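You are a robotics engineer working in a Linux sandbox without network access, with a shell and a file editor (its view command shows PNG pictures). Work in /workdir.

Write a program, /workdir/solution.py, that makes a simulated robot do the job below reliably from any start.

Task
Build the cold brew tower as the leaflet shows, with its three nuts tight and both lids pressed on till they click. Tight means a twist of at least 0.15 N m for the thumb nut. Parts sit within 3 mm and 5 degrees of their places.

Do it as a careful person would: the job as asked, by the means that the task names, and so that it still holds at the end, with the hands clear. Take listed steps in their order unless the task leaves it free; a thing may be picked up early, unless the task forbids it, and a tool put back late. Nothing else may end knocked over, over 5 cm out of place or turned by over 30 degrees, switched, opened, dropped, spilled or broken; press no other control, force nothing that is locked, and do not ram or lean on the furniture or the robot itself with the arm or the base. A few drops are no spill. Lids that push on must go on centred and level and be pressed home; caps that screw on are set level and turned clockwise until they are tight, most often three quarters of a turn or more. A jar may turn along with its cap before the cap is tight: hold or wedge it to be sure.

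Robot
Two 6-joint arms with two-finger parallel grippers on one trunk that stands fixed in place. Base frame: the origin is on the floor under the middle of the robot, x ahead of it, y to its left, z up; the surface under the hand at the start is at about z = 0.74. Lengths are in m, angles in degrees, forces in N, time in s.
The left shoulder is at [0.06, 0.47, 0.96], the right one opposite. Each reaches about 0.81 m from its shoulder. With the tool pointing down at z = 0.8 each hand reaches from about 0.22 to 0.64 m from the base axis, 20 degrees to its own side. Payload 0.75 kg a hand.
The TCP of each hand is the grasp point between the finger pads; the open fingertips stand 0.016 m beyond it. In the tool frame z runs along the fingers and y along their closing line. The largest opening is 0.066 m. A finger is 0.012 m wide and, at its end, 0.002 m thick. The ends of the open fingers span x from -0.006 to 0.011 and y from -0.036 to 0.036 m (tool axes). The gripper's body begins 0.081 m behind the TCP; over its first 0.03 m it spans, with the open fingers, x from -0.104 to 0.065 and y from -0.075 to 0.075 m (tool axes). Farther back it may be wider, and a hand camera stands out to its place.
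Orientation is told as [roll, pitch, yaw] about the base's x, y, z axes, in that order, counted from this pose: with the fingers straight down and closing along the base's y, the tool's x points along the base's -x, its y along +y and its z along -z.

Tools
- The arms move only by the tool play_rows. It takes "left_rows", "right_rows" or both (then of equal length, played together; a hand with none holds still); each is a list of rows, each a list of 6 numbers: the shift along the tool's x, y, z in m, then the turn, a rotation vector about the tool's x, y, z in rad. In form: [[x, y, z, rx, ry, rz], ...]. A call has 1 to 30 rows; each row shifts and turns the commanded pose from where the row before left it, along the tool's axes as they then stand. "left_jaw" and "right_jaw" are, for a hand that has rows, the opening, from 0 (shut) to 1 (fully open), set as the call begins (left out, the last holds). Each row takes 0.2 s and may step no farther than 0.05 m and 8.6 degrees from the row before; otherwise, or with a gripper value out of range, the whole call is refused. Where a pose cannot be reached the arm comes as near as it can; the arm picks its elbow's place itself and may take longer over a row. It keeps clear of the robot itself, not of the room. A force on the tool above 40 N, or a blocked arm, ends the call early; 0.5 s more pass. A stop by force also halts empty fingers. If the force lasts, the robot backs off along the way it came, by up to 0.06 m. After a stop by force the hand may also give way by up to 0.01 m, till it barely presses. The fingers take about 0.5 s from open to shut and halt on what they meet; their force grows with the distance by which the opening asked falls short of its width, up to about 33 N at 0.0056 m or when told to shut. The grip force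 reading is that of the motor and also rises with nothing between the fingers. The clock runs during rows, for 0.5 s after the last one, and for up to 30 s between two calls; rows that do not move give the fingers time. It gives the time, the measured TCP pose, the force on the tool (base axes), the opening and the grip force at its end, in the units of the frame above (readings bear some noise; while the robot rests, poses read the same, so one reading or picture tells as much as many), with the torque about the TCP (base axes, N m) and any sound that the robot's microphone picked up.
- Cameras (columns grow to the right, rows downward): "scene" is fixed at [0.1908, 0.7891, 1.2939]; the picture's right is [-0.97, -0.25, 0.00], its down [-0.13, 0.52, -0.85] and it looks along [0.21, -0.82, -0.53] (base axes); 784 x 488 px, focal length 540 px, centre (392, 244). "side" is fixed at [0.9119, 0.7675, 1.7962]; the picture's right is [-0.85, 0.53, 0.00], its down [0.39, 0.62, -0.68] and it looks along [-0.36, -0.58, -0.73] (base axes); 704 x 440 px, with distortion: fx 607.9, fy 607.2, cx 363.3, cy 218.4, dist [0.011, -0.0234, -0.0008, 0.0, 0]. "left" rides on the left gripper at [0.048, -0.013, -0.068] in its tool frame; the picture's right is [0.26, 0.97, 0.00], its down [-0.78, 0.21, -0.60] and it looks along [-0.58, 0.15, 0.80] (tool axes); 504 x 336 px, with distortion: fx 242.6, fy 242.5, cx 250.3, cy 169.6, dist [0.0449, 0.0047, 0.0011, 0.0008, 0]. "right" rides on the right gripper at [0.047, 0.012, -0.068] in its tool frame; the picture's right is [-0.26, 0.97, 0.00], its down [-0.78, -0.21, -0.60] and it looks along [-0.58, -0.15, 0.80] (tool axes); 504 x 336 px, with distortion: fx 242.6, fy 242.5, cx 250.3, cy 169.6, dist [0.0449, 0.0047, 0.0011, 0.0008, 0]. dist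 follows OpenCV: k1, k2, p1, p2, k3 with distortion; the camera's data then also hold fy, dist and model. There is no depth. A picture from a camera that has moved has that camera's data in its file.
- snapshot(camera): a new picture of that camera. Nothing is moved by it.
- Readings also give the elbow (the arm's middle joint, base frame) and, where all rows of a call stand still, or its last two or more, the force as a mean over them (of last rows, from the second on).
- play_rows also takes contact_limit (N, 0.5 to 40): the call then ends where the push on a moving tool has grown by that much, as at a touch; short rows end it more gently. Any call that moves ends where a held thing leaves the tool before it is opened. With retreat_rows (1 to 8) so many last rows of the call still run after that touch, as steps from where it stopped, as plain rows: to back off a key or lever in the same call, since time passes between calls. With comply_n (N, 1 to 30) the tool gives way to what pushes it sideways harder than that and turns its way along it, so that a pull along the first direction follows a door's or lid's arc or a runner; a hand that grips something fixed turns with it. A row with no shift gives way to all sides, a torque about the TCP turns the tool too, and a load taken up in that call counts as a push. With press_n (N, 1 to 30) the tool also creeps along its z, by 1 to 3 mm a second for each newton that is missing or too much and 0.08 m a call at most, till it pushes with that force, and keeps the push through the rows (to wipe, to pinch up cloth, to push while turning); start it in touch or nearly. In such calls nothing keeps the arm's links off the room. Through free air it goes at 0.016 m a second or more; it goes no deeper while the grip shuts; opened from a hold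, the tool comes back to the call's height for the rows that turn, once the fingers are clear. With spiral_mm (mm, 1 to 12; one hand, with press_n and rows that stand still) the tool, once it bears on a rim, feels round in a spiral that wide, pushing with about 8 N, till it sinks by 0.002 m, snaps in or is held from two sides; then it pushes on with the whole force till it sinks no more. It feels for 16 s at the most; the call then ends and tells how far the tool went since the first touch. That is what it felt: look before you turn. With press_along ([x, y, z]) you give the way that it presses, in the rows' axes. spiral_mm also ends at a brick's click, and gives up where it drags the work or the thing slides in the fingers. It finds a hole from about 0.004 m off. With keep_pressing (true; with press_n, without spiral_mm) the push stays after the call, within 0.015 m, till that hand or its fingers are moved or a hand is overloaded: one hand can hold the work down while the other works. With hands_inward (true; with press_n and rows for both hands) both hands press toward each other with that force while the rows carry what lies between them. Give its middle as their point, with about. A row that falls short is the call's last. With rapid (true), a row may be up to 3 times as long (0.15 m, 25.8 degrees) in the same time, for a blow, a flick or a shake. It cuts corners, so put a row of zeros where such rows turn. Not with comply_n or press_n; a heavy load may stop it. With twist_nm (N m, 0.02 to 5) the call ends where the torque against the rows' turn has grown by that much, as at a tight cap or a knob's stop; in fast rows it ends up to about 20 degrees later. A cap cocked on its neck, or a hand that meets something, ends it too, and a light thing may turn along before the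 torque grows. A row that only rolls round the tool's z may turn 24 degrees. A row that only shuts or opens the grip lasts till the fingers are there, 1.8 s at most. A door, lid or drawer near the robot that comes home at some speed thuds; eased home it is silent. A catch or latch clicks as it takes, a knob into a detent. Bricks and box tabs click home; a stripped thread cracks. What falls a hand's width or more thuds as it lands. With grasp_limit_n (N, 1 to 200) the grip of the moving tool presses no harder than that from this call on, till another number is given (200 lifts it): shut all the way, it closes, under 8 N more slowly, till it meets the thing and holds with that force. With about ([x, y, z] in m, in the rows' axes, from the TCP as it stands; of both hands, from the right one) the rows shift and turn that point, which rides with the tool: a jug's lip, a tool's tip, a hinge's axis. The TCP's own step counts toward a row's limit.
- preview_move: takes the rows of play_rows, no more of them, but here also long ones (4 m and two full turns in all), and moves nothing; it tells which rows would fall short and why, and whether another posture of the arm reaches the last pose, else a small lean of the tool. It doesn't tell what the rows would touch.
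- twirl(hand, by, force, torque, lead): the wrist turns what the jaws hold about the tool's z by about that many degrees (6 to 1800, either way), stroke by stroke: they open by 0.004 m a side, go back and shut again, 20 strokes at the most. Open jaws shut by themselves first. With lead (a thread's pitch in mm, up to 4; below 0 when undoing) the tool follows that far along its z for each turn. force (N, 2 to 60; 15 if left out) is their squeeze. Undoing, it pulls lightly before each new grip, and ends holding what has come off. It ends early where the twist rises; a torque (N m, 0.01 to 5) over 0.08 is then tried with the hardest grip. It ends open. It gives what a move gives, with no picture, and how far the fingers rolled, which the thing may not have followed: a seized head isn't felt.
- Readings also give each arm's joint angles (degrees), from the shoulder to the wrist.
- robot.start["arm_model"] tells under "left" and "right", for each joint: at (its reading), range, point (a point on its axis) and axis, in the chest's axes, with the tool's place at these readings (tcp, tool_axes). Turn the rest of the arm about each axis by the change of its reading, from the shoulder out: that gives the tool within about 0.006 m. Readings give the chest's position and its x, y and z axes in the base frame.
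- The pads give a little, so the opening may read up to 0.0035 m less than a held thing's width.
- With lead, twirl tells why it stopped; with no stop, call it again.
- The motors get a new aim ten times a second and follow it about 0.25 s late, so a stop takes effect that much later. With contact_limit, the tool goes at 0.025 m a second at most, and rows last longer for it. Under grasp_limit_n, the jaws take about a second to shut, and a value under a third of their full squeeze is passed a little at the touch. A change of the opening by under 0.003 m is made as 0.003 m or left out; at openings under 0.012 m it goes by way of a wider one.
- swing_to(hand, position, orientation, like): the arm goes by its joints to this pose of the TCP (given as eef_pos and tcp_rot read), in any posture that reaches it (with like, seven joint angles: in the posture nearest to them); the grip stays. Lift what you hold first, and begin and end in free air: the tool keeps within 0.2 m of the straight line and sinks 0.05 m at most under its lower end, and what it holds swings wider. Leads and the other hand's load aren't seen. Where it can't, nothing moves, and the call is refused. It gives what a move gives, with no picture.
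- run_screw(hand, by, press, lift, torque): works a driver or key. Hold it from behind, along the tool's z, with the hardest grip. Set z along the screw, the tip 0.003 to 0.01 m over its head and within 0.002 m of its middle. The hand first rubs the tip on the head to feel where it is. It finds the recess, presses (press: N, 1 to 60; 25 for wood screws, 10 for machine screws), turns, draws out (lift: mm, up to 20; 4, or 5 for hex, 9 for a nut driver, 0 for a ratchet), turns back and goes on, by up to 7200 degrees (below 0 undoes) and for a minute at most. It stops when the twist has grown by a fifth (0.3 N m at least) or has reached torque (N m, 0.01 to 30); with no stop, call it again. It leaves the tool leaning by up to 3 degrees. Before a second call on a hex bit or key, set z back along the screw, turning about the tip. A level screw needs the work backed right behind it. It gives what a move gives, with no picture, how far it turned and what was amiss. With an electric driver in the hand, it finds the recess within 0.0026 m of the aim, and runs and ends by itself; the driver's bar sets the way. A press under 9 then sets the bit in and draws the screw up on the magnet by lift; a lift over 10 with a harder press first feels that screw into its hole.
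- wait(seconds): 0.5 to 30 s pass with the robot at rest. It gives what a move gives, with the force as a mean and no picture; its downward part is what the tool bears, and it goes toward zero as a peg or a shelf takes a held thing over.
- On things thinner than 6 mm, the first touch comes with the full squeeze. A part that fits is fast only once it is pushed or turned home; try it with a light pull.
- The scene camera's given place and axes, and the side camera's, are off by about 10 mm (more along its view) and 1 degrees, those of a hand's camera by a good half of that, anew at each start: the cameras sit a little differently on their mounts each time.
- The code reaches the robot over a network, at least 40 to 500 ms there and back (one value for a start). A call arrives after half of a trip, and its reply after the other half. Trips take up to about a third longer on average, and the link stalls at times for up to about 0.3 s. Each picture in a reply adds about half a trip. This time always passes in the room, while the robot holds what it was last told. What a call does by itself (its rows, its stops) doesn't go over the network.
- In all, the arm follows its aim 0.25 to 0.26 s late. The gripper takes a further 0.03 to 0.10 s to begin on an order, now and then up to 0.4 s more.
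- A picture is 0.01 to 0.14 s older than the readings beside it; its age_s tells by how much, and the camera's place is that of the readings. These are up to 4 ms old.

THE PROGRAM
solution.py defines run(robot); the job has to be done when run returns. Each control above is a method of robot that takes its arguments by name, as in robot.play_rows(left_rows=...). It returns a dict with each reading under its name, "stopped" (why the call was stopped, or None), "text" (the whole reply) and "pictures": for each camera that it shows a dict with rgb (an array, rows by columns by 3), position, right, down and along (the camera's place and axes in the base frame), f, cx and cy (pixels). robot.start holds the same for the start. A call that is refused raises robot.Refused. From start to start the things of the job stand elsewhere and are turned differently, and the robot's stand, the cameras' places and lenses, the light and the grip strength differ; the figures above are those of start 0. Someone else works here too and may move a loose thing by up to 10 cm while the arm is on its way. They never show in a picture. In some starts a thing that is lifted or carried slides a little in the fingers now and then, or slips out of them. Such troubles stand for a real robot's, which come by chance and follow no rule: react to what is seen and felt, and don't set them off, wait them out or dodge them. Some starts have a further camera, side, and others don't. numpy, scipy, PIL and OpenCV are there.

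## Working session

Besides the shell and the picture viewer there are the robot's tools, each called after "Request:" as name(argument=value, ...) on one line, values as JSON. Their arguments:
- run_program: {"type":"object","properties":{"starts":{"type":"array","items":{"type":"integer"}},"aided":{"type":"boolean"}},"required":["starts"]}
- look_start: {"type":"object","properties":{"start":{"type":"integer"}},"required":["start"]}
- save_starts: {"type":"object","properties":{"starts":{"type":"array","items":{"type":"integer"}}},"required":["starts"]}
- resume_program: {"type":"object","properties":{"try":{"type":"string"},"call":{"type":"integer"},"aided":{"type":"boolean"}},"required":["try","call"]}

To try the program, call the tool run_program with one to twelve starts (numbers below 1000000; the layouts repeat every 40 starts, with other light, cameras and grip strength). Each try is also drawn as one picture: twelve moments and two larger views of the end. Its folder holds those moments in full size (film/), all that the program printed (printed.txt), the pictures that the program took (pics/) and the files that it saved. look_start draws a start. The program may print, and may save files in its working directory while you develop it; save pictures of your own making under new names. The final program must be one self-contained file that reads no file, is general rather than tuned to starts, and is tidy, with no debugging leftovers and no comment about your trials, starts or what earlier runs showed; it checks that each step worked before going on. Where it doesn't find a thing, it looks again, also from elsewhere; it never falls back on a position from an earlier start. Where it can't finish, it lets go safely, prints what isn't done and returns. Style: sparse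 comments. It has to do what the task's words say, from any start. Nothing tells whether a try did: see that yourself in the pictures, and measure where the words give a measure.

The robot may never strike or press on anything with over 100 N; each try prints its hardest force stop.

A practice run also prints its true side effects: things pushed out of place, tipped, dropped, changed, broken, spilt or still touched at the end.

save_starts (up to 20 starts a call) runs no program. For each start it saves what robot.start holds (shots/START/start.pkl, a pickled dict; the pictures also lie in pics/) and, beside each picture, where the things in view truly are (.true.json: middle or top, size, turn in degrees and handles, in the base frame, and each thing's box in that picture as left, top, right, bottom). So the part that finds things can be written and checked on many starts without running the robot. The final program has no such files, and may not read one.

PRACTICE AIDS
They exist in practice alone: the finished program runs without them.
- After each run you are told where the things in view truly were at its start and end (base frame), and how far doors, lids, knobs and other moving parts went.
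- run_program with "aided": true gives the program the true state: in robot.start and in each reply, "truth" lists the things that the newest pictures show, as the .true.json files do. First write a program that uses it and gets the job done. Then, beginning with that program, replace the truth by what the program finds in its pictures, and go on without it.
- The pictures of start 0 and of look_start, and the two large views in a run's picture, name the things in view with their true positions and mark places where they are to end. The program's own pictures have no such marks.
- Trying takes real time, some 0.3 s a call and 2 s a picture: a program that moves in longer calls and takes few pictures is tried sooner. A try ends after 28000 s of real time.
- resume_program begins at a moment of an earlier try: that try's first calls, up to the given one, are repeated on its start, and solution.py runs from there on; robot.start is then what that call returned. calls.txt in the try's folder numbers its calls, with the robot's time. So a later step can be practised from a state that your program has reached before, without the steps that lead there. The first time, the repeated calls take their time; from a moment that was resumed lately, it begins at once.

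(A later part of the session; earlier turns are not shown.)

```bash
cd /workdir; cat src/a_kin.py src/b_space.py
```

```text
"""Builds the cold brew tower with two arms, guided by the hand cameras."""
import collections
import contextlib
import functools
import itertools

import cv2
import numpy as np
from scipy import ndimage, sparse
from scipy.spatial import ConvexHull, cKDTree
from scipy.spatial.transform import Rotation

MM = 0.001
DEG = np.pi / 180
UP = np.array([0.0, 0.0, 1.0])
TABLE, TRAY = 0.74, 0.745


class Trouble(Exception):
    pass


class Halted(Trouble):
    pass


class NoWay(Trouble):
    pass


class Awkward(Trouble):
    """A part sits in the hand so that it has to be taken anew."""


# ---------------------------------------------------------------- kinematics

SHOULDER = {"left": np.array([0.06, 0.47, 0.96]), "right": np.array([0.06, -0.47, 0.96])}
SENSE = {"left": np.array([-1, 1, 1, -1, 1, -1.0]), "right": np.ones(6)}
UPPER_ARM, FOREARM, HAND = np.array([0.05955, 0.0, 0.3]), 0.3, 0.19974
LOWEST = np.radians([-110, -60, 22, -160, -80, -162])
HIGHEST = np.radians([110, 68.5, 160, 160, 119, 162])
DOWN = np.diag([-1.0, 1.0, -1.0])


def norm(v):
    return np.linalg.norm(v, axis=-1)


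def unit(v):
    return v / norm(v)[..., None]


def turn(axis, angle):
    c, s = np.cos(angle), np.sin(angle)
    i, j = (axis + 1) % 3, (axis + 2) % 3
    m = np.zeros(np.shape(angle) + (3, 3))
    m[..., axis, axis] = 1
    m[..., i, i], m[..., j, j], m[..., j, i], m[..., i, j] = c, c, s, -s
    return m


def from_rotvec(v):
    return Rotation.from_rotvec(v).as_matrix()


def to_rotvec(m):
    return Rotation.from_matrix(m).as_rotvec()


def frame(rotation=None, position=(0, 0, 0)):
    rotation = np.eye(3) if rotation is None else rotation
    t = np.zeros(np.broadcast_shapes(rotation.shape[:-2], np.shape(position)[:-1]) + (4, 4))
    t[..., :3, :3], t[..., :3, 3], t[..., 3, 3] = rotation, position, 1
    return t


def inverse(t):
    return np.linalg.inv(t)


def carry(t, points):
    return np.asarray(points) @ np.swapaxes(t[..., :3, :3], -1, -2) + (
        t[..., None, :3, 3] if t.ndim > 2 else t[:3, 3])


def shifted(t, shift):
    return frame(t[..., :3, :3], t[..., :3, 3] + shift)


def heading(angle):
    return np.array([np.cos(angle), np.sin(angle), 0.0])


def bearing(v):
    return np.arctan2(v[1], v[0])


def wrap(angle, period=2 * np.pi):
    return (angle + period / 2) % period - period / 2


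def aim(azimuth, tilt, roll=0.0):
    """Tool axes with the fingers leaning by tilt from straight down towards azimuth."""
    return turn(2, azimuth) @ turn(1, -tilt) @ DOWN @ turn(2, roll)


def links(hand, q):
    """The tool's pose, a point on each joint's axis, and the axes."""
    q = np.asarray(q)
    waist = turn(2, q[..., 0])
    upper = waist @ turn(1, q[..., 1])
    fore = upper @ turn(1, q[..., 2])
    rolled = fore @ turn(2, q[..., 3])
    tool = rolled @ turn(1, q[..., 4]) @ turn(2, q[..., 5])
    elbow = SHOULDER[hand] + upper @ UPPER_ARM
    wrist = elbow + FOREARM * fore[..., 2]
    shoulder = SHOULDER[hand] + 0 * elbow
    points = np.stack([shoulder, shoulder, elbow, wrist, wrist, wrist], -2)
    axes = np.stack([waist[..., 2], waist[..., 1], waist[..., 1], fore[..., 2], rolled[..., 1], tool[..., 2]], -2)
    return frame(tool, wrist + HAND * tool[..., 2]), points, axes


def forward(hand, q):
    return links(hand, q)[0]


def jacobian(hand, q, point=None):
    pose, points, axes = links(hand, q)
    point = pose[:3, 3] if point is None else point
    return np.hstack([np.cross(axes, point - points), axes]).T


def joints(hand, pose, like=None):
    """Elbow-up joint angles for a pose, the wrist as near to like as it gets; None out of reach."""
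    r = pose[:3, :3]
    w = pose[:3, 3] - HAND * r[:, 2] - SHOULDER[hand]
    d, upper = norm(w), norm(UPPER_ARM)
    if not 0.1 < d < upper + FOREARM:
        return None
    slope = np.arctan2(np.hypot(w[0], w[1]), w[2])
    q0 = bearing(w)
    q1 = slope - np.arccos((upper**2 + d * d - FOREARM**2) / (2 * upper * d)) - np.arctan2(UPPER_ARM[0], UPPER_ARM[2])
    q2 = slope + np.arccos((FOREARM**2 + d * d - upper**2) / (2 * FOREARM * d)) - q1
    m = (turn(2, q0) @ turn(1, q1 + q2)).T @ r
    near = 0.0 if like is None else like[3]
    q3 = near + wrap(np.arctan2(m[1, 2], m[0, 2]) - near, np.pi)
    m = turn(2, q3).T @ m
    q4 = np.arctan2(m[0, 2], m[2, 2])
    m = turn(1, q4).T @ m
    q5 = np.arctan2(m[1, 0], m[0, 0])
    return np.array([q0, q1, q2, q3, q4, q5 if like is None else like[5] + wrap(q5 - like[5])])


def gravity_torque(hand, q):
    pose, points, axes = links(hand, q)
    elbow, wrist, along = points[..., 2, :], points[..., 3, :], pose[..., :3, 2]
    masses = [(0.8, (SHOULDER[hand] + elbow) / 2, 2), (0.7, 0.39 * elbow + 0.61 * wrist, 3),
              (0.75, wrist + 0.084 * along, 5)]
    return sum(-9.81 * mass * np.cross(axes, centre[..., None, :] - points)[..., 2] * (np.arange(6) < count)
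               for mass, centre, count in masses)


def blend(start, end, count):
    """Poses evenly spaced from start (left out) to end."""
    t = np.arange(1, count + 1)[:, None] / count
    spin = to_rotvec(end[:3, :3] @ start[:3, :3].T)
    return frame(from_rotvec(t * spin) @ start[:3, :3], start[:3, 3] + t * (end[:3, 3] - start[:3, 3]))


def twisted(pose, twist):
    """A pose shifted and turned in its own axes."""
    return pose @ frame(from_rotvec(twist[3:]), twist[:3])


def apart(a, b):
    """Distance and angle between two poses."""
    return norm(a[..., :3, 3] - b[..., :3, 3]), norm(to_rotvec(a[..., :3, :3] @ np.swapaxes(b[..., :3, :3], -1, -2)))


def trace(hand, poses, like=None):
    """Joint angles through a row of poses; None if one is out of reach."""
    path = []
    for pose in poses:
        like = joints(hand, pose, like)
        if like is None:
            return None
        path.append(like)


def leeway(path):
    """The least angle between a path and the ends of the joints' travel."""
    return min((path - LOWEST).min(), (HIGHEST - path).min())


# ---------------------------------------------------------------- clearance

# Cross-sections (z, x from, x to, y from, y to) in mm, in the axes that the right tool has with the joints beyond at zero.
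FINGER = [(16, -2, 8.5, 0, 2), (0, -8, 13, 0, 10), (-20, -17, 20, 1, 19), (-40, -25, 27, 2, 25),
          (-55, -30, 29, 3, 28), (-81, -21, 20, 3, 28)]
PALM = [[(-79, -32, 27, -75, 75), (-100, -32, 27, -75, 75), (-109, -30, 20, -75, 75)],
        [(-106, -40, 14, -17, 17), (-126, -40, 14, -17, 17), (-132, -40, 19, -19, 19)],
        [(-68, 55, 59, 4, 24), (-79, 44, 66, 4, 24), (-91, 48, 54, 4, 24)],
        [(-79, 20, 50, 8, 20), (-88, 20, 50, 8, 20)],
        [(-98, -110, -104, -23, 23), (-116, -121, -56, -23, 23), (-123, -123, -56, -23, 23), (-139, -92, -78, -23, 23)],
        [(-113, -70, -38, -16, 16), (-134, -70, -38, -16, 16)]]
WRIST = [(-131, -36, 13, -16, 16), (-141, -36, 13, -29, 29), (-168, -36, 13, -29, 29), (-213, -13, 13, -29, 29)]
CUFF = [(-186, -19, 19, -25, 25), (-245, -21, 21, -25, 25), (-268, -33, 33, -33, 33)]
BEAM = [(-268, -22, 22, -48, 48), (-325, -22, 22, -48, 48), (-360, -20, 20, -20, 20), (-420, -20, 20, -20, 20),
        (-460, -28, 28, -52, 52), (-525, -28, 28, -52, 52)]
CHAIN = np.tri(4, 6, 2)
LEVER = np.array([0.75, 0.75, 0.55, 0.2, 0.22, 0.12])
PARKED = {"left": np.radians([12, -22, 105, 0, 85, 0]), "right": np.radians([-12, -22, 105, 0, 85, 0])}
FULLY_OPEN, UPPER_RADIUS, ROOMY, FAR = 0.066, 0.05, 0.022, 0.06


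def pieces(hand, width):
    half = width / MM / 2
    fingers = [[(z, x0, x1, side * (half + y0), side * (half + y1)) for z, x0, x1, y0, y1 in FINGER] for side in (1, -1)]
    mirror = np.array([1, 1, 1, 1, 1] if hand == "right" else [1, 1, 1, -1, -1])
    return [np.array(piece) * mirror * MM for piece in fingers + PALM]


def spaced(a, b, step):
    return np.linspace(a, b, int(np.ceil(np.max(np.abs(np.subtract(b, a))) / step)) + 1)


def skin(sections, step):
    points = []
    levels = np.vstack([spaced(a, b, step)[1:] for a, b in zip(sections, sections[1:])])
    for i, (z, x0, x1, y0, y1) in enumerate([sections[0], *levels]):
        x, y = np.meshgrid(spaced(x0, x1, step), spaced(y0, y1, step))
        outside = np.ones(x.shape, bool)
        outside[1:-1, 1:-1] = i in (0, len(levels))
        points.append(np.column_stack([x[outside], y[outside], np.full(outside.sum(), z)]))
    return np.vstack(points)


@functools.cache
def link_points(hand, width_mm, fine):
    """Points on the forearm, its rolling end, the wrist and the hand."""
    links = [skin(np.array(piece) * MM, step * MM if fine else 0.02) for piece, step in ((BEAM, 13), (CUFF, 9), (WRIST, 6))]
    return links + [np.vstack([skin(piece, 0.006 if fine else 0.02) for piece in pieces(hand, width_mm * MM)])]


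@functools.cache
def hand_planes(hand, width_mm):
    return [ConvexHull(skin(piece, 1.0)).equations for piece in pieces(hand, width_mm * MM)]


def posed(hand, q, body):
    return [carry(link, points) for link, points in zip(forward(hand, q * CHAIN), body)]


def gap_to_rings(points, rings):
    """Distance from points to upright rings, each (x, y, inner radius, outer radius, low, high)."""
    x, y, z = np.moveaxis(points.astype(np.float32), -1, 0)[..., None]
    cx, cy, inner, outer, low, high = np.asarray(rings, np.float32).reshape(-1, 6).T
    r = np.sqrt((x - cx) ** 2 + (y - cy) ** 2)
    aside, over = np.maximum(r - outer, inner - r), np.maximum(z - high, low - z)
    return np.where(np.minimum(aside, over) > 0, np.sqrt(aside**2 + over**2), np.maximum(aside, over)).min(-1, initial=1)


def gap_to_segment(points, a, b):
    t = np.clip((points - a) @ (b - a) / ((b - a) @ (b - a)), 0, 1)
    return norm(points - a - t[..., None] * (b - a))


class Space:
    """What one arm has to keep clear of, as things stand now."""

    def __init__(self, arm, rings, leaflet, width=None, load=True, other=True):
        self.hand, self.snags, self.leaflet, partner = arm.hand, arm.snags, leaflet, arm.partner
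        self.rings = np.array([[*SHOULDER[h][:2], 0, 0.085, 0, 0.99] for h in SHOULDER] + list(rings))
        self.bodies = {fine: arm.body(fine, width, load) for fine in (True, False)}
        self.offset, self.bare = arm.offset, arm.body(False, width, False)
        self.other, self.other_as_read = (other and cKDTree(np.vstack(
            [points for q in (partner.q, *partner.ahead) for points in posed(partner.hand, q - offset, partner.body(True, None, load))]))
            for offset, load in ((0, True), (partner.offset, False)))
        self.other_upper = links(partner.hand, partner.q)[1][[0, 2]]

    def gap(self, points, reach):
        """The least distance from the points to anything, if it is within reach."""
        x, y, z = points.T
        centre, normal = self.leaflet
        behind = np.maximum((centre - points) @ normal, np.maximum(z - 1.01, np.abs(y - centre[1]) - 0.24))
        gap = min(reach, z.min() - TABLE + 0.006, behind.min(), np.maximum(x - 0.19, z - 0.84).min(),
                  gap_to_segment(points, *self.other_upper).min() - UPPER_RADIUS)
        low, high = points.min(0), points.max(0)
        beside = norm(self.rings[:, :2] - np.clip(self.rings[:, :2], low[:2], high[:2])) - self.rings[:, 3]
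        near = self.rings[np.maximum(beside, low[2] - self.rings[:, 5]) < max(gap, 0)]
        if len(near):
            gap = min(gap, gap_to_rings(points[z < near[:, 5].max() + FAR], near).min())
        if self.other and gap > 0:
            gap = min(gap, self.other.query(points, distance_upper_bound=gap)[0].min())
        return gap

    def clearance(self, q, fine=True):
        body = posed(self.hand, q, self.bodies[fine])
        gap = min(gap_to_segment(body[-1], *links(self.hand, q)[1][[0, 2]]).min() - 0.04, 0.03 if fine else FAR)
        for points in body[::-1]:
            gap = self.gap(points, gap)
        if self.other and gap > 0:
            # The robot itself keeps its arms apart by their readings.
            points = np.vstack(posed(self.hand, q - self.offset, self.bare))
            gap = min(gap, self.other_as_read.query(points, distance_upper_bound=gap + 6 * MM)[0].min() - 6 * MM)
        return gap

    def free(self, a, b, margin):
        """Whether the joints can go straight from a to b; margin gives the clearance needed at each posture."""
        if any(self.clearance(q, False) < margin(q) for q in a + np.outer([0.5, 0.2, 0.8], b - a)):
            return False
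        t = 0.0
        while t < 1:
            q = a + t * (b - a)
            gap = self.clearance(q, False) - 0.012
            if gap < margin(q):
                gap = self.clearance(q)
            if gap < margin(q):
                return False
            t += max(gap - margin(q) / 2, 0.008) / max(LEVER @ np.abs(b - a), 1e-6)
        return True

    def exits(self, root):
        """Postures a little up or back from one."""
        pose, back = forward(self.hand, root), -heading(root[0])
        ways = itertools.product((0.05, 0.12, 0.22), (UP, -pose[:3, 2], unit(UP + back), back))
        postures = [joints(self.hand, shifted(pose, length * direction), root) for length, direction in ways]
        return [q for q in postures if q is not None and leeway(q) > 0]

    def route(self, start, goal, thorough=True):
        """Corners of a free path for the joints, both ends included; it may be tight only near tight ends."""
        ends = np.array([start, goal])
        margins = np.array([min(0.8 * gap, gap - MM) for gap in map(self.clearance, ends)])

        @functools.cache
        def free(a, b, growth):
            return self.free(np.array(a), np.array(b), lambda q: min(ROOMY, *(margins + growth * np.abs(q - ends) @ LEVER)))

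        if free(tuple(start), tuple(goal), 0.06):
            return [start, goal]
        outs, ins = ([[tuple(end)]] + [[tuple(end), tuple(q)] for q in self.exits(end)] for end in ends)
        options = sorted(itertools.product(outs, [[], [tuple(PARKED[self.hand])]], ins), key=lambda option: (
            np.abs(np.diff(option[0] + option[1] + option[2][::-1], axis=0)).max(1) + 0.3).sum())
        for growth, (out, via, back) in itertools.product((0.06, 0.0)[:1 + thorough], options):
            middle = out[-1:] + via + back[-1:]
            if all(free(way[0], way[-1], 0.0) for way in (out, back)) and all(map(free, middle, middle[1:], [growth] * 2)):
                return list(np.array(out + via + back[::-1]))
        trees = [[list(np.array(way)) for way in ways if free(way[0], way[-1], 0.0)] or [[end]]
                 for ways, end in zip((outs, ins), ends)]
        return self.wander(trees, lambda q: min(ROOMY, *margins), 900 * thorough)

    def wander(self, trees, margin, patience):
        rng = np.random.default_rng()
        for step in range(patience):
            mine, theirs = trees[step % 2], trees[1 - step % 2]
            wish = rng.uniform(LOWEST, HIGHEST) * [0.7, 0.7, 0.9, 0.6, 1, 0.7]
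            branch = min(mine, key=lambda b: norm(b[-1] - wish))
            q = branch[-1] + (wish - branch[-1]) * min(1, rng.uniform(0.1, 0.8) / norm(wish - branch[-1]))
            if leeway(q) < 0 or not self.free(branch[-1], q, margin):
                continue
            mine.append(branch + [q])
            meeting = min(theirs, key=lambda b: norm(b[-1] - q))
            if self.free(q, meeting[-1], margin):
                path = (mine[-1] + meeting[::-1])[::-1 if step % 2 else 1]
                short = path[:1]
                while len(path) > 1:
                    path = path[next(i for i in range(len(path) - 1, 0, -1)
                                     if i == 1 or self.free(path[0], path[i], margin)):]
                    short.append(path[0])
                return short
        raise NoWay(f"no free way for the {self.hand} arm")
```

```bash
cd /workdir; cat src/c_arm.py src/d_view.py
```

```text
# ---------------------------------------------------------------- arms

SINGULAR = 7 * DEG
STIFFNESS = np.array([3.3, 3.3, 3.0, 1.95, 1.95, 1.0]) / DEG


def from_reading(position, angles):
    return frame(Rotation.from_euler("xyz", angles, degrees=True).as_matrix() @ DOWN, position)


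def lag(hand, q):
    """How far gravity carries each joint past its order, and how far friction holds it back."""
    load = gravity_torque(hand, q)
    sag = load * [0, 0.143, 0.15, 1.3, 0.5, 0] + [0, 0.25, 0, 0, 0, 0]
    band = np.abs(load) * [0, 0.0925, 0, 0, 0, 0] + [0.24, 0.05, 0.48, 0.1, 0.15, 0.5]
    return sag * DEG, band * DEG


class Arm:
    """One arm, moved in terms of its true joint angles."""

    def __init__(self, robot, hand):
        self.robot, self.hand = robot, hand
        self.partner = self.load = self.grip = self.aimed = self.way_out = None
        self.offset, self.push, self.bias = np.zeros((3, 6))
        self.fingers, self.white = np.zeros(3), np.ones(3)
        self.in_step, self.ahead, self.snags = False, [], []
        self.heard = ""
        self.read(robot.start)
        self.lens = robot.start["pictures"][hand]
        self.mount = self.nominal_mount = inverse(self.pose) @ camera_pose(self.lens)

    @property
    def q(self):
        return self.reading + self.offset

    @property
    def pose(self):
        return forward(self.hand, self.q)

    def body(self, fine, width=None, load=True):
        *arm, hand = link_points(self.hand, round((self.width if width is None else width) / MM), fine)
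        held = [carry(self.load.seat, self.load.shape.skin)] if load and self.load else []
        return [*arm, np.vstack([hand + self.fingers, *held])]

    def read(self, reply):
        q = np.radians(np.delete(reply[self.hand + "_joint angles"], 2)) * SENSE[self.hand]
        told, model = from_reading(reply[self.hand + "_eef_pos"], reply[self.hand + "_tcp_rot"]), forward(self.hand, q)
        miss = np.r_[told[:3, 3] - model[:3, 3], to_rotvec(told[:3, :3] @ model[:3, :3].T)]
        weight = np.repeat([10.0, 1.0], 3)
        j = jacobian(self.hand, q) * weight[:, None]
        self.reading = q + np.linalg.solve(j.T @ j + np.eye(6), j.T @ (miss * weight))
        self.width = reply[self.hand + "_grip_width"]
        self.force, self.torque = (np.array(reply[f"{self.hand}_wrist_{kind}"]) for kind in ("force", "torque"))

    def take(self, reply, both=False):
        self.read(reply)
        self.partner.read(reply)
        self.heard += str(reply.get("heard") or "")
        amiss = reply.get("stopped") or next((key for key in reply if "out of reach" in key), None)
        for arm in (self, self.partner)[:1 + both] if amiss else ():
            arm.aimed = forward(arm.hand, arm.reading - lag(arm.hand, arm.q)[0])
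            arm.in_step, arm.push = False, np.zeros(6)
        for arm in (self, self.partner):
            if arm.load and (arm.width < max(arm.grip.width - 7 * MM, 0.7 * MM) or arm is self and "left the tool" in str(amiss)):
                say('DROPPED', arm.load.name, arm.load.place * 1000, arm.width, amiss)  #D
                amiss = f"the {arm.load.name} has slipped from the fingers"
                arm.load.astray = True
                arm.unload(frame(None, [*arm.load.place[:2], TABLE]))
        if amiss:
            raise Halted(str(amiss))

    def unload(self, pose):
        self.load.holder, self.load.seat, self.load = None, pose, None

    def orders(self, path):
        """Orders that bring the joints along a path in spite of sag and friction."""
        sag, band = lag(self.hand, path)
        at, orders = self.q, []
        for q, down, drag in zip(path, sag, band):
            moving = np.abs(q - at) > 0.045 * DEG
            self.push = np.where(moving, np.sign(q - at) * drag, self.push)
            at = np.where(moving, q, at)
            orders.append(at - self.offset - down + self.push + self.bias)
        return np.array(orders)

    def swing(self, q):
        order = self.orders(np.array([q]))[0]
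        pose = forward(self.hand, order)
        angles = Rotation.from_matrix(pose[:3, :3] @ DOWN.T).as_euler("xyz", degrees=True)
        like = np.insert(np.degrees(order) * SENSE[self.hand], 2, 0)
        try:
            reply = self.robot.swing_to(hand=self.hand, position=pose[:3, 3].tolist(), orientation=angles.tolist(),
                                        like=like.tolist())
        except self.robot.Refused as refusal:
            raise NoWay(refusal)
        self.aimed, self.in_step = pose, True
        self.take(reply)

    def rows(self, orders):
        """Orders as rows, which the robot takes to four decimals."""
        rows = []
        for goal in forward(self.hand, orders):
            distance, angle = apart(self.aimed, goal)
            for pose in blend(self.aimed, goal, 1 + int(max(distance / 0.048, angle / (8.4 * DEG)))):
                step = inverse(self.aimed) @ pose
                rows.append(np.r_[step[:3, 3], to_rotvec(step[:3, :3])].round(4))
                self.aimed = twisted(self.aimed, rows[-1])
        return np.array(rows)

    def send(self, orders, partners=None, rest=2, **options):
        """Plays orders, perhaps with the other arm's, and then rests for some rows."""
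        rows = {arm.hand + "_rows": arm.rows(own) for arm, own in ((self, orders), (self.partner, partners)) if own is not None}
        count = max(map(len, rows.values())) + rest
        for part in np.array_split(np.arange(count), 1 + (count - 1) // 30):
            chunks = {key: np.pad(own, ((0, count), (0, 0)))[part].tolist() for key, own in rows.items()}
            self.take(self.robot.play_rows(**chunks, **options), len(rows) > 1)

    def follow(self, path, speed=0.18, **options):
        """Goes through a dense path of joint angles, easing in and out."""
        path = np.vstack([self.q, path])
        poses = forward(self.hand, path)
        distance, angle = apart(poses[:-1], poses[1:])
        effort = np.maximum(np.maximum(distance, 0.27 * angle), 0.2 * np.abs(np.diff(path, axis=0)).max(1))
        rows = np.r_[0, np.cumsum(effort / (0.2 * speed) + 1e-9)]
        count = int(rows[-1] + (2.5 if speed > 0.05 else 1))
        pace = np.minimum(np.minimum(np.arange(count) + 1, count - np.arange(count)), 3 if speed > 0.05 else 1)
        marks = np.cumsum(pace) / pace.sum() * rows[-1]
        self.send(self.orders(np.column_stack([np.interp(marks, rows, angles) for angles in path.T])), **options)

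    def go(self, goal, speed=0.18):
        """Straight in the joints; the stretch where the wrist is straight is left to swing_to."""
        self.bias = np.zeros(6)
        if not self.in_step:
            with contextlib.suppress(NoWay):
                self.swing(self.q)
        start = self.q
        if start[4] * goal[4] < 0 or min(abs(start[4]), abs(goal[4])) < SINGULAR:
            line = np.linspace(start, goal, 100)
            inside = np.flatnonzero(np.abs(line[:, 4]) < SINGULAR)
            if inside[0] > 10:
                self.follow(line[:inside[0]], speed)
            if inside[-1] > 85:
                return self.swing(goal)
            self.swing(line[inside[-1]])
        self.follow(np.linspace(self.q, goal, 30), speed)

    def line(self, goal, speed=0.08):
        """The tool goes straight to a pose."""
        distance, angle = apart(self.pose, goal)
        path = trace(self.hand, blend(self.pose, goal, 1 + int(max(distance / 0.005, angle / (2 * DEG)))), self.q)
        if path is None or leeway(path) < -2 * DEG:
            raise Trouble(f"out of the {self.hand} arm's reach")
        self.follow(path, speed)

    def settle(self, goal, within, tries, points=(0, 0, 0)):
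        """Small moves till some points that ride with the tool are where the goal has them."""
        q = joints(self.hand, goal, self.q)
        if q is None:
            raise Trouble(f"out of the {self.hand} arm's reach")
        for _ in range(tries):
            if norm((carry(self.pose, points) - carry(goal, points)) * [1, 1, 0.4]).max() < within:
                return
            self.push = np.zeros(6)
            self.send(self.orders(np.array([q])), rest=1)
            self.bias = np.clip(self.bias + 0.3 * (q - self.q), -0.4 * DEG, 0.4 * DEG)

    def bear(self, pose, point, force):
        """Gives each joint the lead with which a point of the tool, held up at this pose, pushes straight down."""
        q = joints(self.hand, pose, self.q)
        lead = jacobian(self.hand, q, carry(pose, point))[:3].T @ (-force * UP) / STIFFNESS
        self.send(np.array([q - self.offset - lag(self.hand, q)[0] + lead]))

    def jaws(self, width, force=200.0):
        jaw = float(np.clip(width / FULLY_OPEN, 0, 1))
        self.take(self.robot.play_rows(**{self.hand + "_rows": [[0.0] * 6], self.hand + "_jaw": jaw},
                                       grasp_limit_n=force))

    def open_wide(self):
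        if self.width < 0.06 and not self.load:
            self.jaws(FULLY_OPEN)

    def wait(self, seconds):
        self.take(self.robot.wait(seconds=seconds))

    def look(self):
        picture = self.robot.snapshot(camera=self.hand)["pictures"][self.hand]
        reading = joints(self.hand, camera_pose(picture) @ inverse(self.nominal_mount), self.reading)
        if reading is not None and np.abs(reading - self.reading).max() < 4 * DEG:
            self.reading = reading
        return View(self, picture)

    def glimpse(self, q):
        """The view that the camera would have at these joint angles."""
        view = View(self, self.lens)
        view.readings[self.hand] = q - self.offset
        view.locate()
        return view


# ---------------------------------------------------------------- cameras

GAMMA = 0.7


def camera_pose(picture):
    u, _, v = np.linalg.svd(np.column_stack([picture["right"], picture["down"], picture["along"]]))
    return frame(u @ v, picture["position"])


class View:
    """A picture of a hand's camera, with the state of both arms."""

    def __init__(self, arm, picture):
        self.arm, self.rgb = arm, np.asarray(picture["rgb"])
        self.focal = np.array([picture["f"], picture.get("fy", picture["f"])])
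        self.centre = np.array([picture["cx"], picture["cy"]])
        self.bend = np.asarray(picture.get("dist", np.zeros(5)), float)
        self.readings = {a.hand: a.reading for a in (arm, arm.partner)}
        self.widths = {a.hand: a.width for a in (arm, arm.partner)}
        self.play = np.zeros(6)
        self.locate()

    def tones(self):
        """The picture with its dark parts lifted, so that their edges count as much."""
        return (255 * (self.rgb / 255) ** GAMMA).astype(np.float32)

    def locate(self):
        arm = self.arm
        self.tools = {a.hand: forward(a.hand, self.readings[a.hand] + a.offset) for a in (arm, arm.partner)}
        self.q = self.readings[arm.hand] + arm.offset + self.play
        self.pose = forward(arm.hand, self.q) @ arm.mount
        self.eye = self.pose[:3, 3]

    def move(self, by):
        """Corrects where the camera and its hand are thought to have been."""
        self.pose, self.tools = by @ self.pose, {**self.tools, self.arm.hand: by @ self.tools[self.arm.hand]}
        self.eye = self.pose[:3, 3]

    def project(self, points):
        """Pixels of points; those behind or far beside the camera end outside the picture."""
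        p = (points - self.eye) @ self.pose[:3, :3]
        depth = np.maximum(p[..., 2], 0.5 * np.hypot(p[..., 0], p[..., 1]) + 1e-9)
        x, y = p[..., 0] / depth, p[..., 1] / depth
        k1, k2, p1, p2, k3 = self.bend
        r = x * x + y * y
        gain = 1 + r * (k1 + r * (k2 + r * k3))
        return self.centre + self.focal * np.stack([x * gain + 2 * p1 * x * y + p2 * (r + 2 * x * x),
                                                    y * gain + 2 * p2 * x * y + p1 * (r + 2 * y * y)], -1)

    def straightened(self, pixels):
        matrix = np.column_stack([np.vstack([np.diag(self.focal), [0, 0]]), [*self.centre, 1]])
        return cv2.undistortPoints(np.reshape(pixels, (-1, 1, 2)).astype(float), matrix, self.bend).reshape(-1, 2)

    def onto(self, flat, centre, normal):
        """Where the rays through straightened pixels meet a plane."""
        rays = np.column_stack([flat, np.ones(len(flat))]) @ self.pose[:3, :3].T
        return self.eye + rays * ((centre - self.eye) @ normal / (rays @ normal))[:, None]

    def sample(self, image, pixels, order=cv2.INTER_LINEAR):
        grid = np.asarray(pixels, np.float32)
        return cv2.remap(image, grid if grid.ndim == 3 else grid[:, None], None, order).reshape(
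            grid.shape[:-1] + image.shape[2:])


def sighting(arm, point, azimuth, slant, distance, roll=0.0, low=12 * DEG):
    """The tool's pose from which its camera sees a point, low off the picture's middle and so clear of the fingers.

    slant is the angle between the line of sight and straight down."""
    sight = turn(1, low) @ arm.mount[:3, 2]
    axis = np.cross(sight, UP)
    axes = aim(azimuth, slant, roll)
    rotation = axes @ from_rotvec(unit(axis) * np.arcsin(norm(axis)))
    return frame(rotation, point - distance * axes[:, 2] - rotation @ arm.mount[:3, 3])


# ---------------------------------------------------------------- calibration on the leaflet

PRIOR = np.r_[np.full(6, 3 * DEG), np.full(3, 7 * MM), np.full(3, 0.6 * DEG)]
ENCODER = 0.035 * DEG


def camera_jacobian(arm, q):
    """The camera's shift and turn, in its own axes, for the joints' and the mount's errors."""
    pose = forward(arm.hand, q) @ arm.mount
    return np.hstack([np.kron(np.eye(2), pose[:3, :3].T) @ jacobian(arm.hand, q, pose[:3, 3]), np.eye(6)])


def skew(v):
    return np.cross(np.eye(3), v[..., None, :])


def telling_poses(arm, space, centre, count, rng):
    """Postures with the leaflet in view that together tell most about the arm's errors."""
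    pool = []
    for azimuth, slant, distance, roll, aside in rng.uniform([-75, 25, 0.24, -65, -0.08], [75, 72, 0.5, 65, 0.08], (900, 5)):
        q = joints(arm.hand, sighting(arm, centre + [0, aside, 0], azimuth * DEG, slant * DEG, distance, roll * DEG))
        if q is not None and leeway(q) > 8 * DEG and q[4] > 20 * DEG and space.clearance(q, False) > 0.02:
            pose = forward(arm.hand, q) @ arm.mount
            back, lever = pose[:3, :3].T, pose[:3, 3] - centre
            world = np.block([[back, -back @ skew(lever), (back @ lever)[:, None]], [0 * back, back, np.zeros((3, 1))]])
            j = camera_jacobian(arm, q)
            noise = ENCODER**2 * j[:, :6] @ j[:, :6].T + np.diag(np.repeat([0.2 * MM, 0.04 * DEG], 3) ** 2)
            j = np.hstack([j, world])
            pool.append((q, j.T @ np.linalg.solve(noise, j)))
    known, chosen = np.diag(np.r_[PRIOR**-2, np.ones(7)]), []
    for _ in range(min(count, len(pool))):
        q, gain = pool.pop(int(np.argmax([np.linalg.slogdet(known + gain)[1] for _, gain in pool])))
        known = known + gain
        chosen.append(q)
    tour = [arm.q]
    while chosen:
        tour.append(chosen.pop(int(np.argmin([np.abs(q - tour[-1]).max() for q in chosen]))))
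    return tour[1:]


def grey_and_mask(view):
    grey = view.rgb.mean(2).astype(np.float32)
    dark = (grey < 0.4 * np.percentile(grey, 97)).astype(np.uint8)
    return grey, 1 - cv2.dilate(cv2.morphologyEx(dark, cv2.MORPH_OPEN, np.ones((7, 7))), np.ones((7, 7)))


def matched_points(views, leaflet):
    """Sightings (view, point, straightened pixel) of features that two pictures share."""
    sift, found = cv2.SIFT_create(900, contrastThreshold=0.015), []
    for view in views:
        grey, mask = grey_and_mask(view)
        keys, codes = sift.detectAndCompute(grey.astype(np.uint8), mask)
        if len(keys) > 20:
            flat = view.straightened(np.array([key.pt for key in keys]) - 0.25)
            found.append((view, flat, np.sqrt(codes / codes.sum(1, keepdims=True))))
    sightings, points = {view: ([], []) for view in views}, []
    for (one, flat_a, codes_a), (two, flat_b, codes_b) in itertools.combinations(found, 2):
        alike = codes_a @ codes_b.T
        best = alike.argmax(1)
        second, first = np.sqrt(np.maximum(2 - 2 * np.partition(alike, -2, 1)[:, -2:], 0)).T
        a = np.flatnonzero((first < 0.8 * second) & (alike.argmax(0)[best] == np.arange(len(best))))
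        if len(a) < 18:
            continue
        agree = cv2.findHomography(flat_a[a], flat_b[best[a]], cv2.RANSAC, 1.2 / one.focal[0])[1]
        a = a[agree.ravel() > 0] if agree is not None else []
        if len(a) < 18:
            continue
        a = a[np.linspace(0, len(a) - 1, 14).astype(int)]
        here, there = one.onto(flat_a[a], *leaflet), two.onto(flat_b[best[a]], *leaflet)
        if np.median(norm(here - there)) < 0.15:
            for view, flat in ((one, flat_a[a]), (two, flat_b[best[a]])):
                sightings[view][0].extend(range(len(points), len(points) + len(a)))
                sightings[view][1].extend(flat)
            points.extend((here + there) / 2)
    return sightings, np.array(points)


def tracked_points(views, leaflet):
    """Sightings of corners in a mosaic of the leaflet, to a small part of a pixel."""
    centre, normal = leaflet
    across = unit(np.cross(normal, UP))
    axes = np.array([across, np.cross(normal, across)]) * MM
    size = np.array([520, 380])
    grid = centre + (np.dstack(np.meshgrid(*map(np.arange, size))) - size / 2) @ axes
    layers = []
    for view in views:
        pixels = view.project(grid)
        grey, mask = grey_and_mask(view)
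        grey, mask = view.sample(grey, pixels, cv2.INTER_CUBIC), view.sample(mask, pixels, cv2.INTER_NEAREST)
        light = cv2.GaussianBlur(grey * mask, (0, 0), 8) / (cv2.GaussianBlur(mask * 1.0, (0, 0), 8) + 1e-6)
        reach = norm(grid - view.eye)
        grain = reach / view.focal[0] / MM / np.maximum((grid - view.eye) @ normal / reach, 0.05) ** 0.7
        layers.append((((grey / (light + 5) - 1) * mask).astype(np.float32), mask, grain, grey))
    weights = [mask / grain**3 for _, mask, grain, _ in layers]
    mosaic, shade = (np.float32(sum(w * layer[k] for w, layer in zip(weights, layers)) / (sum(weights) + 1e-9)) for k in (0, 3))
    paper = (shade > 0.8 * np.percentile(shade, 90)).astype(np.uint8)
    paper = cv2.erode(cv2.morphologyEx(paper, cv2.MORPH_CLOSE, np.ones((41, 41))), np.ones((15, 15)))
    corners = cv2.goodFeaturesToTrack(mosaic, 300, 0.02, 12, mask=paper, blockSize=9)
    if corners is None:
        raise Trouble("the leaflet can't be made out")
    sightings = {}
    for view, (layer, mask, grain, _) in zip(views, layers):
        soft = cv2.GaussianBlur(mosaic, (0, 0), np.clip(0.6 * np.median(grain), 0.5, 3))
        pair = [np.clip(128 + 200 * image, 0, 255).astype(np.uint8) for image in (soft, layer)]
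        moved, kept, _ = cv2.calcOpticalFlowPyrLK(*pair, corners, None, winSize=(21, 21), maxLevel=1, criteria=(3, 30, 0.005))
        whole = cv2.erode(mask, np.ones((25, 25)))
        ids = [i for i, (old, new) in enumerate(zip(corners[:, 0].tolist(), moved[:, 0].tolist()))
               if kept[i] and whole[int(old[1]), int(old[0])] and cv2.matchTemplate(
                   cv2.getRectSubPix(soft, (21, 21), old), cv2.getRectSubPix(layer, (21, 21), new), cv2.TM_CCOEFF_NORMED) > 0.85]
        if len(ids) >= 12:
            sightings[view] = (ids, view.straightened(view.project(centre + (moved[ids, 0] - size / 2) @ axes)))
    return sightings, centre + (corners[:, 0] - size / 2) @ axes


def reprojection(p, flat, focal, scale):
    """For points in a camera's axes: the misses in pixels, and misses and slopes weighted against outliers."""
    seen = p[:, :2] / p[:, 2:]
    miss = (flat - seen) * focal
    weight = (1 / np.hypot(scale, norm(miss)))[:, None]
    slope = np.dstack([np.broadcast_to(np.eye(2), (len(p), 2, 2)), -seen]) * (focal * weight / p[:, 2:])[..., None]
    return norm(miss), (miss * weight).ravel(), slope, np.dstack([-slope, slope @ skew(p)])


def solve_bundle(normal, right, free):
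    """Solves normal equations whose unknowns after the first free ones are points that don't share terms."""
    normal = normal.tocsr()
    points, mixed = normal[free:, free:].tobsr((3, 3)), normal[free:, :free]
    points.data = np.linalg.inv(points.data)
    carried = points @ mixed
    head = np.linalg.solve((normal[:free, :free] - mixed.T @ carried).toarray(), right[:free] - carried.T @ right[free:])
    return np.r_[head, points @ right[free:] - carried @ head]


def adjust(arms, sightings, points, scales):
    """Bundle adjustment of joint offsets, camera mounts and points; gives the points that fit well."""
    views = [view for view, (ids, _) in sightings.items() if len(ids)]
    if min(sum(view.arm is arm for view in views) for arm in arms) < 4:
        raise Trouble("the leaflet is seen too seldom")
    first, free = points.copy(), 24 + 6 * len(views)
    stiffness = np.r_[PRIOR, PRIOR, np.full(free - 24, ENCODER), np.full(points.size, 0.1)] ** -2
    for scale in scales:
        blocks, misses, fits = [], [], np.zeros(len(points))
        for k, view in enumerate(views):
            ids, flat = map(np.array, sightings[view])
            off, miss, slope, camera = reprojection((points[ids] - view.eye) @ view.pose[:3, :3], flat, view.focal[0], scale)
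            np.add.at(fits, ids, off < 2 * scale)
            camera = camera @ camera_jacobian(view.arm, view.q)
            values = np.dstack([camera, camera[..., :6], slope @ view.pose[:3, :3].T]).reshape(-1, 21)
            own = np.r_[12 * arms.index(view.arm) + np.arange(12), 24 + 6 * k + np.arange(6)]
            columns = np.repeat(np.column_stack([np.tile(own, (len(ids), 1)), free + 3 * ids[:, None] + np.arange(3)]), 2, 0)
            blocks.append(sparse.csr_matrix((values.ravel(), columns.ravel(), 21 * np.arange(len(values) + 1)),
                                            (len(values), len(stiffness))))
            misses.append(miss)
        drift = [inverse(arm.nominal_mount) @ arm.mount for arm in arms]
        state = np.concatenate([np.r_[arm.offset, d[:3, 3], to_rotvec(d[:3, :3])] for arm, d in zip(arms, drift)]
                               + [view.play for view in views] + [(points - first).ravel()])
        j = sparse.vstack(blocks)
        step = solve_bundle(j.T @ j + sparse.diags(stiffness), j.T @ np.concatenate(misses) - stiffness * state, free)
        for arm, change in zip(arms, step[:24].reshape(2, 12)):
            arm.offset, arm.mount = arm.offset + change[:6], twisted(arm.mount, change[6:])
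        for view, change in zip(views, step[24:free].reshape(-1, 6)):
            view.play = view.play + change
        for view in sightings:
            view.locate()
        points = points + step[free:].reshape(-1, 3)
    return points[fits >= 2], np.sqrt(np.mean([view.play**2 for view in views]))


def plane_through(points, centre, normal):
    for slack in (0.06, 0.02, 0.008, 0.003):
        near = points[np.abs((points - centre) @ normal) < slack]
        if len(near) < 40:
            raise Trouble("the leaflet can't be made out")
        centre = near.mean(0)
        normal = np.linalg.svd(near - centre, full_matrices=False)[2][2]
    middle = np.percentile(near, [2, 98], axis=0).mean(0)
    return middle - normal * ((middle - centre) @ normal), normal * np.sign(normal[0])


def calibrate(arms, views, leaflet):
    """Finds the arms' and cameras' errors; gives the leaflet's middle and normal."""
    points, _ = adjust(arms, *matched_points(views, leaflet), scales=(20, 10, 5, 3, 2, 1, 1, 0.5, 0.5))
    leaflet = plane_through(points, np.median(points, 0), leaflet[1])
    for _ in range(2):
        points, play = adjust(arms, *tracked_points(views, leaflet), scales=(1, 0.4, 0.2, 0.2))
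        leaflet = plane_through(points, *leaflet)
    if play > 1.5 * ENCODER:
        raise Trouble("the cameras and the joints don't agree")
    return leaflet


def finger_offset(views):
    """How far the open fingertips, as their own camera sees them, lie off their places in the tool."""
    grey = np.percentile([view.rgb.mean(2) for view in views], 85, axis=0).astype(np.float32)
    view, arm, tips, pixels = views[0], views[0].arm, [], []
    for side in (1, -1):
        tips.append(np.array([8, side * (arm.width / MM / 2 + 0.4), 15.8]) * MM)
        corner, *edges = view.project(carry(forward(arm.hand, view.q), tips[-1] + np.array(
            [[0, 0, 0], [-10, 0, 0], [3, 5 * side, -12]]) * MM))
        around = corner + np.dstack(np.meshgrid(*[np.arange(-20, 20, 0.2)] * 2))
        patch = view.sample(grey, around, cv2.INTER_CUBIC)
        dark = around[patch <= np.percentile(patch, [3, 60]).mean()]
        pixels.append(dark[np.argsort(dark @ unit(edges - corner).sum(0))[:12]].mean(0))
    _, miss, slope, _ = reprojection(carry(inverse(arm.mount), tips), view.straightened(pixels), view.focal[0], 100)
    offset = arm.mount[:3, :3] @ np.linalg.lstsq(slope.reshape(-1, 3), miss, rcond=None)[0]
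    return offset if norm(offset) < 5 * MM else np.zeros(3)
```

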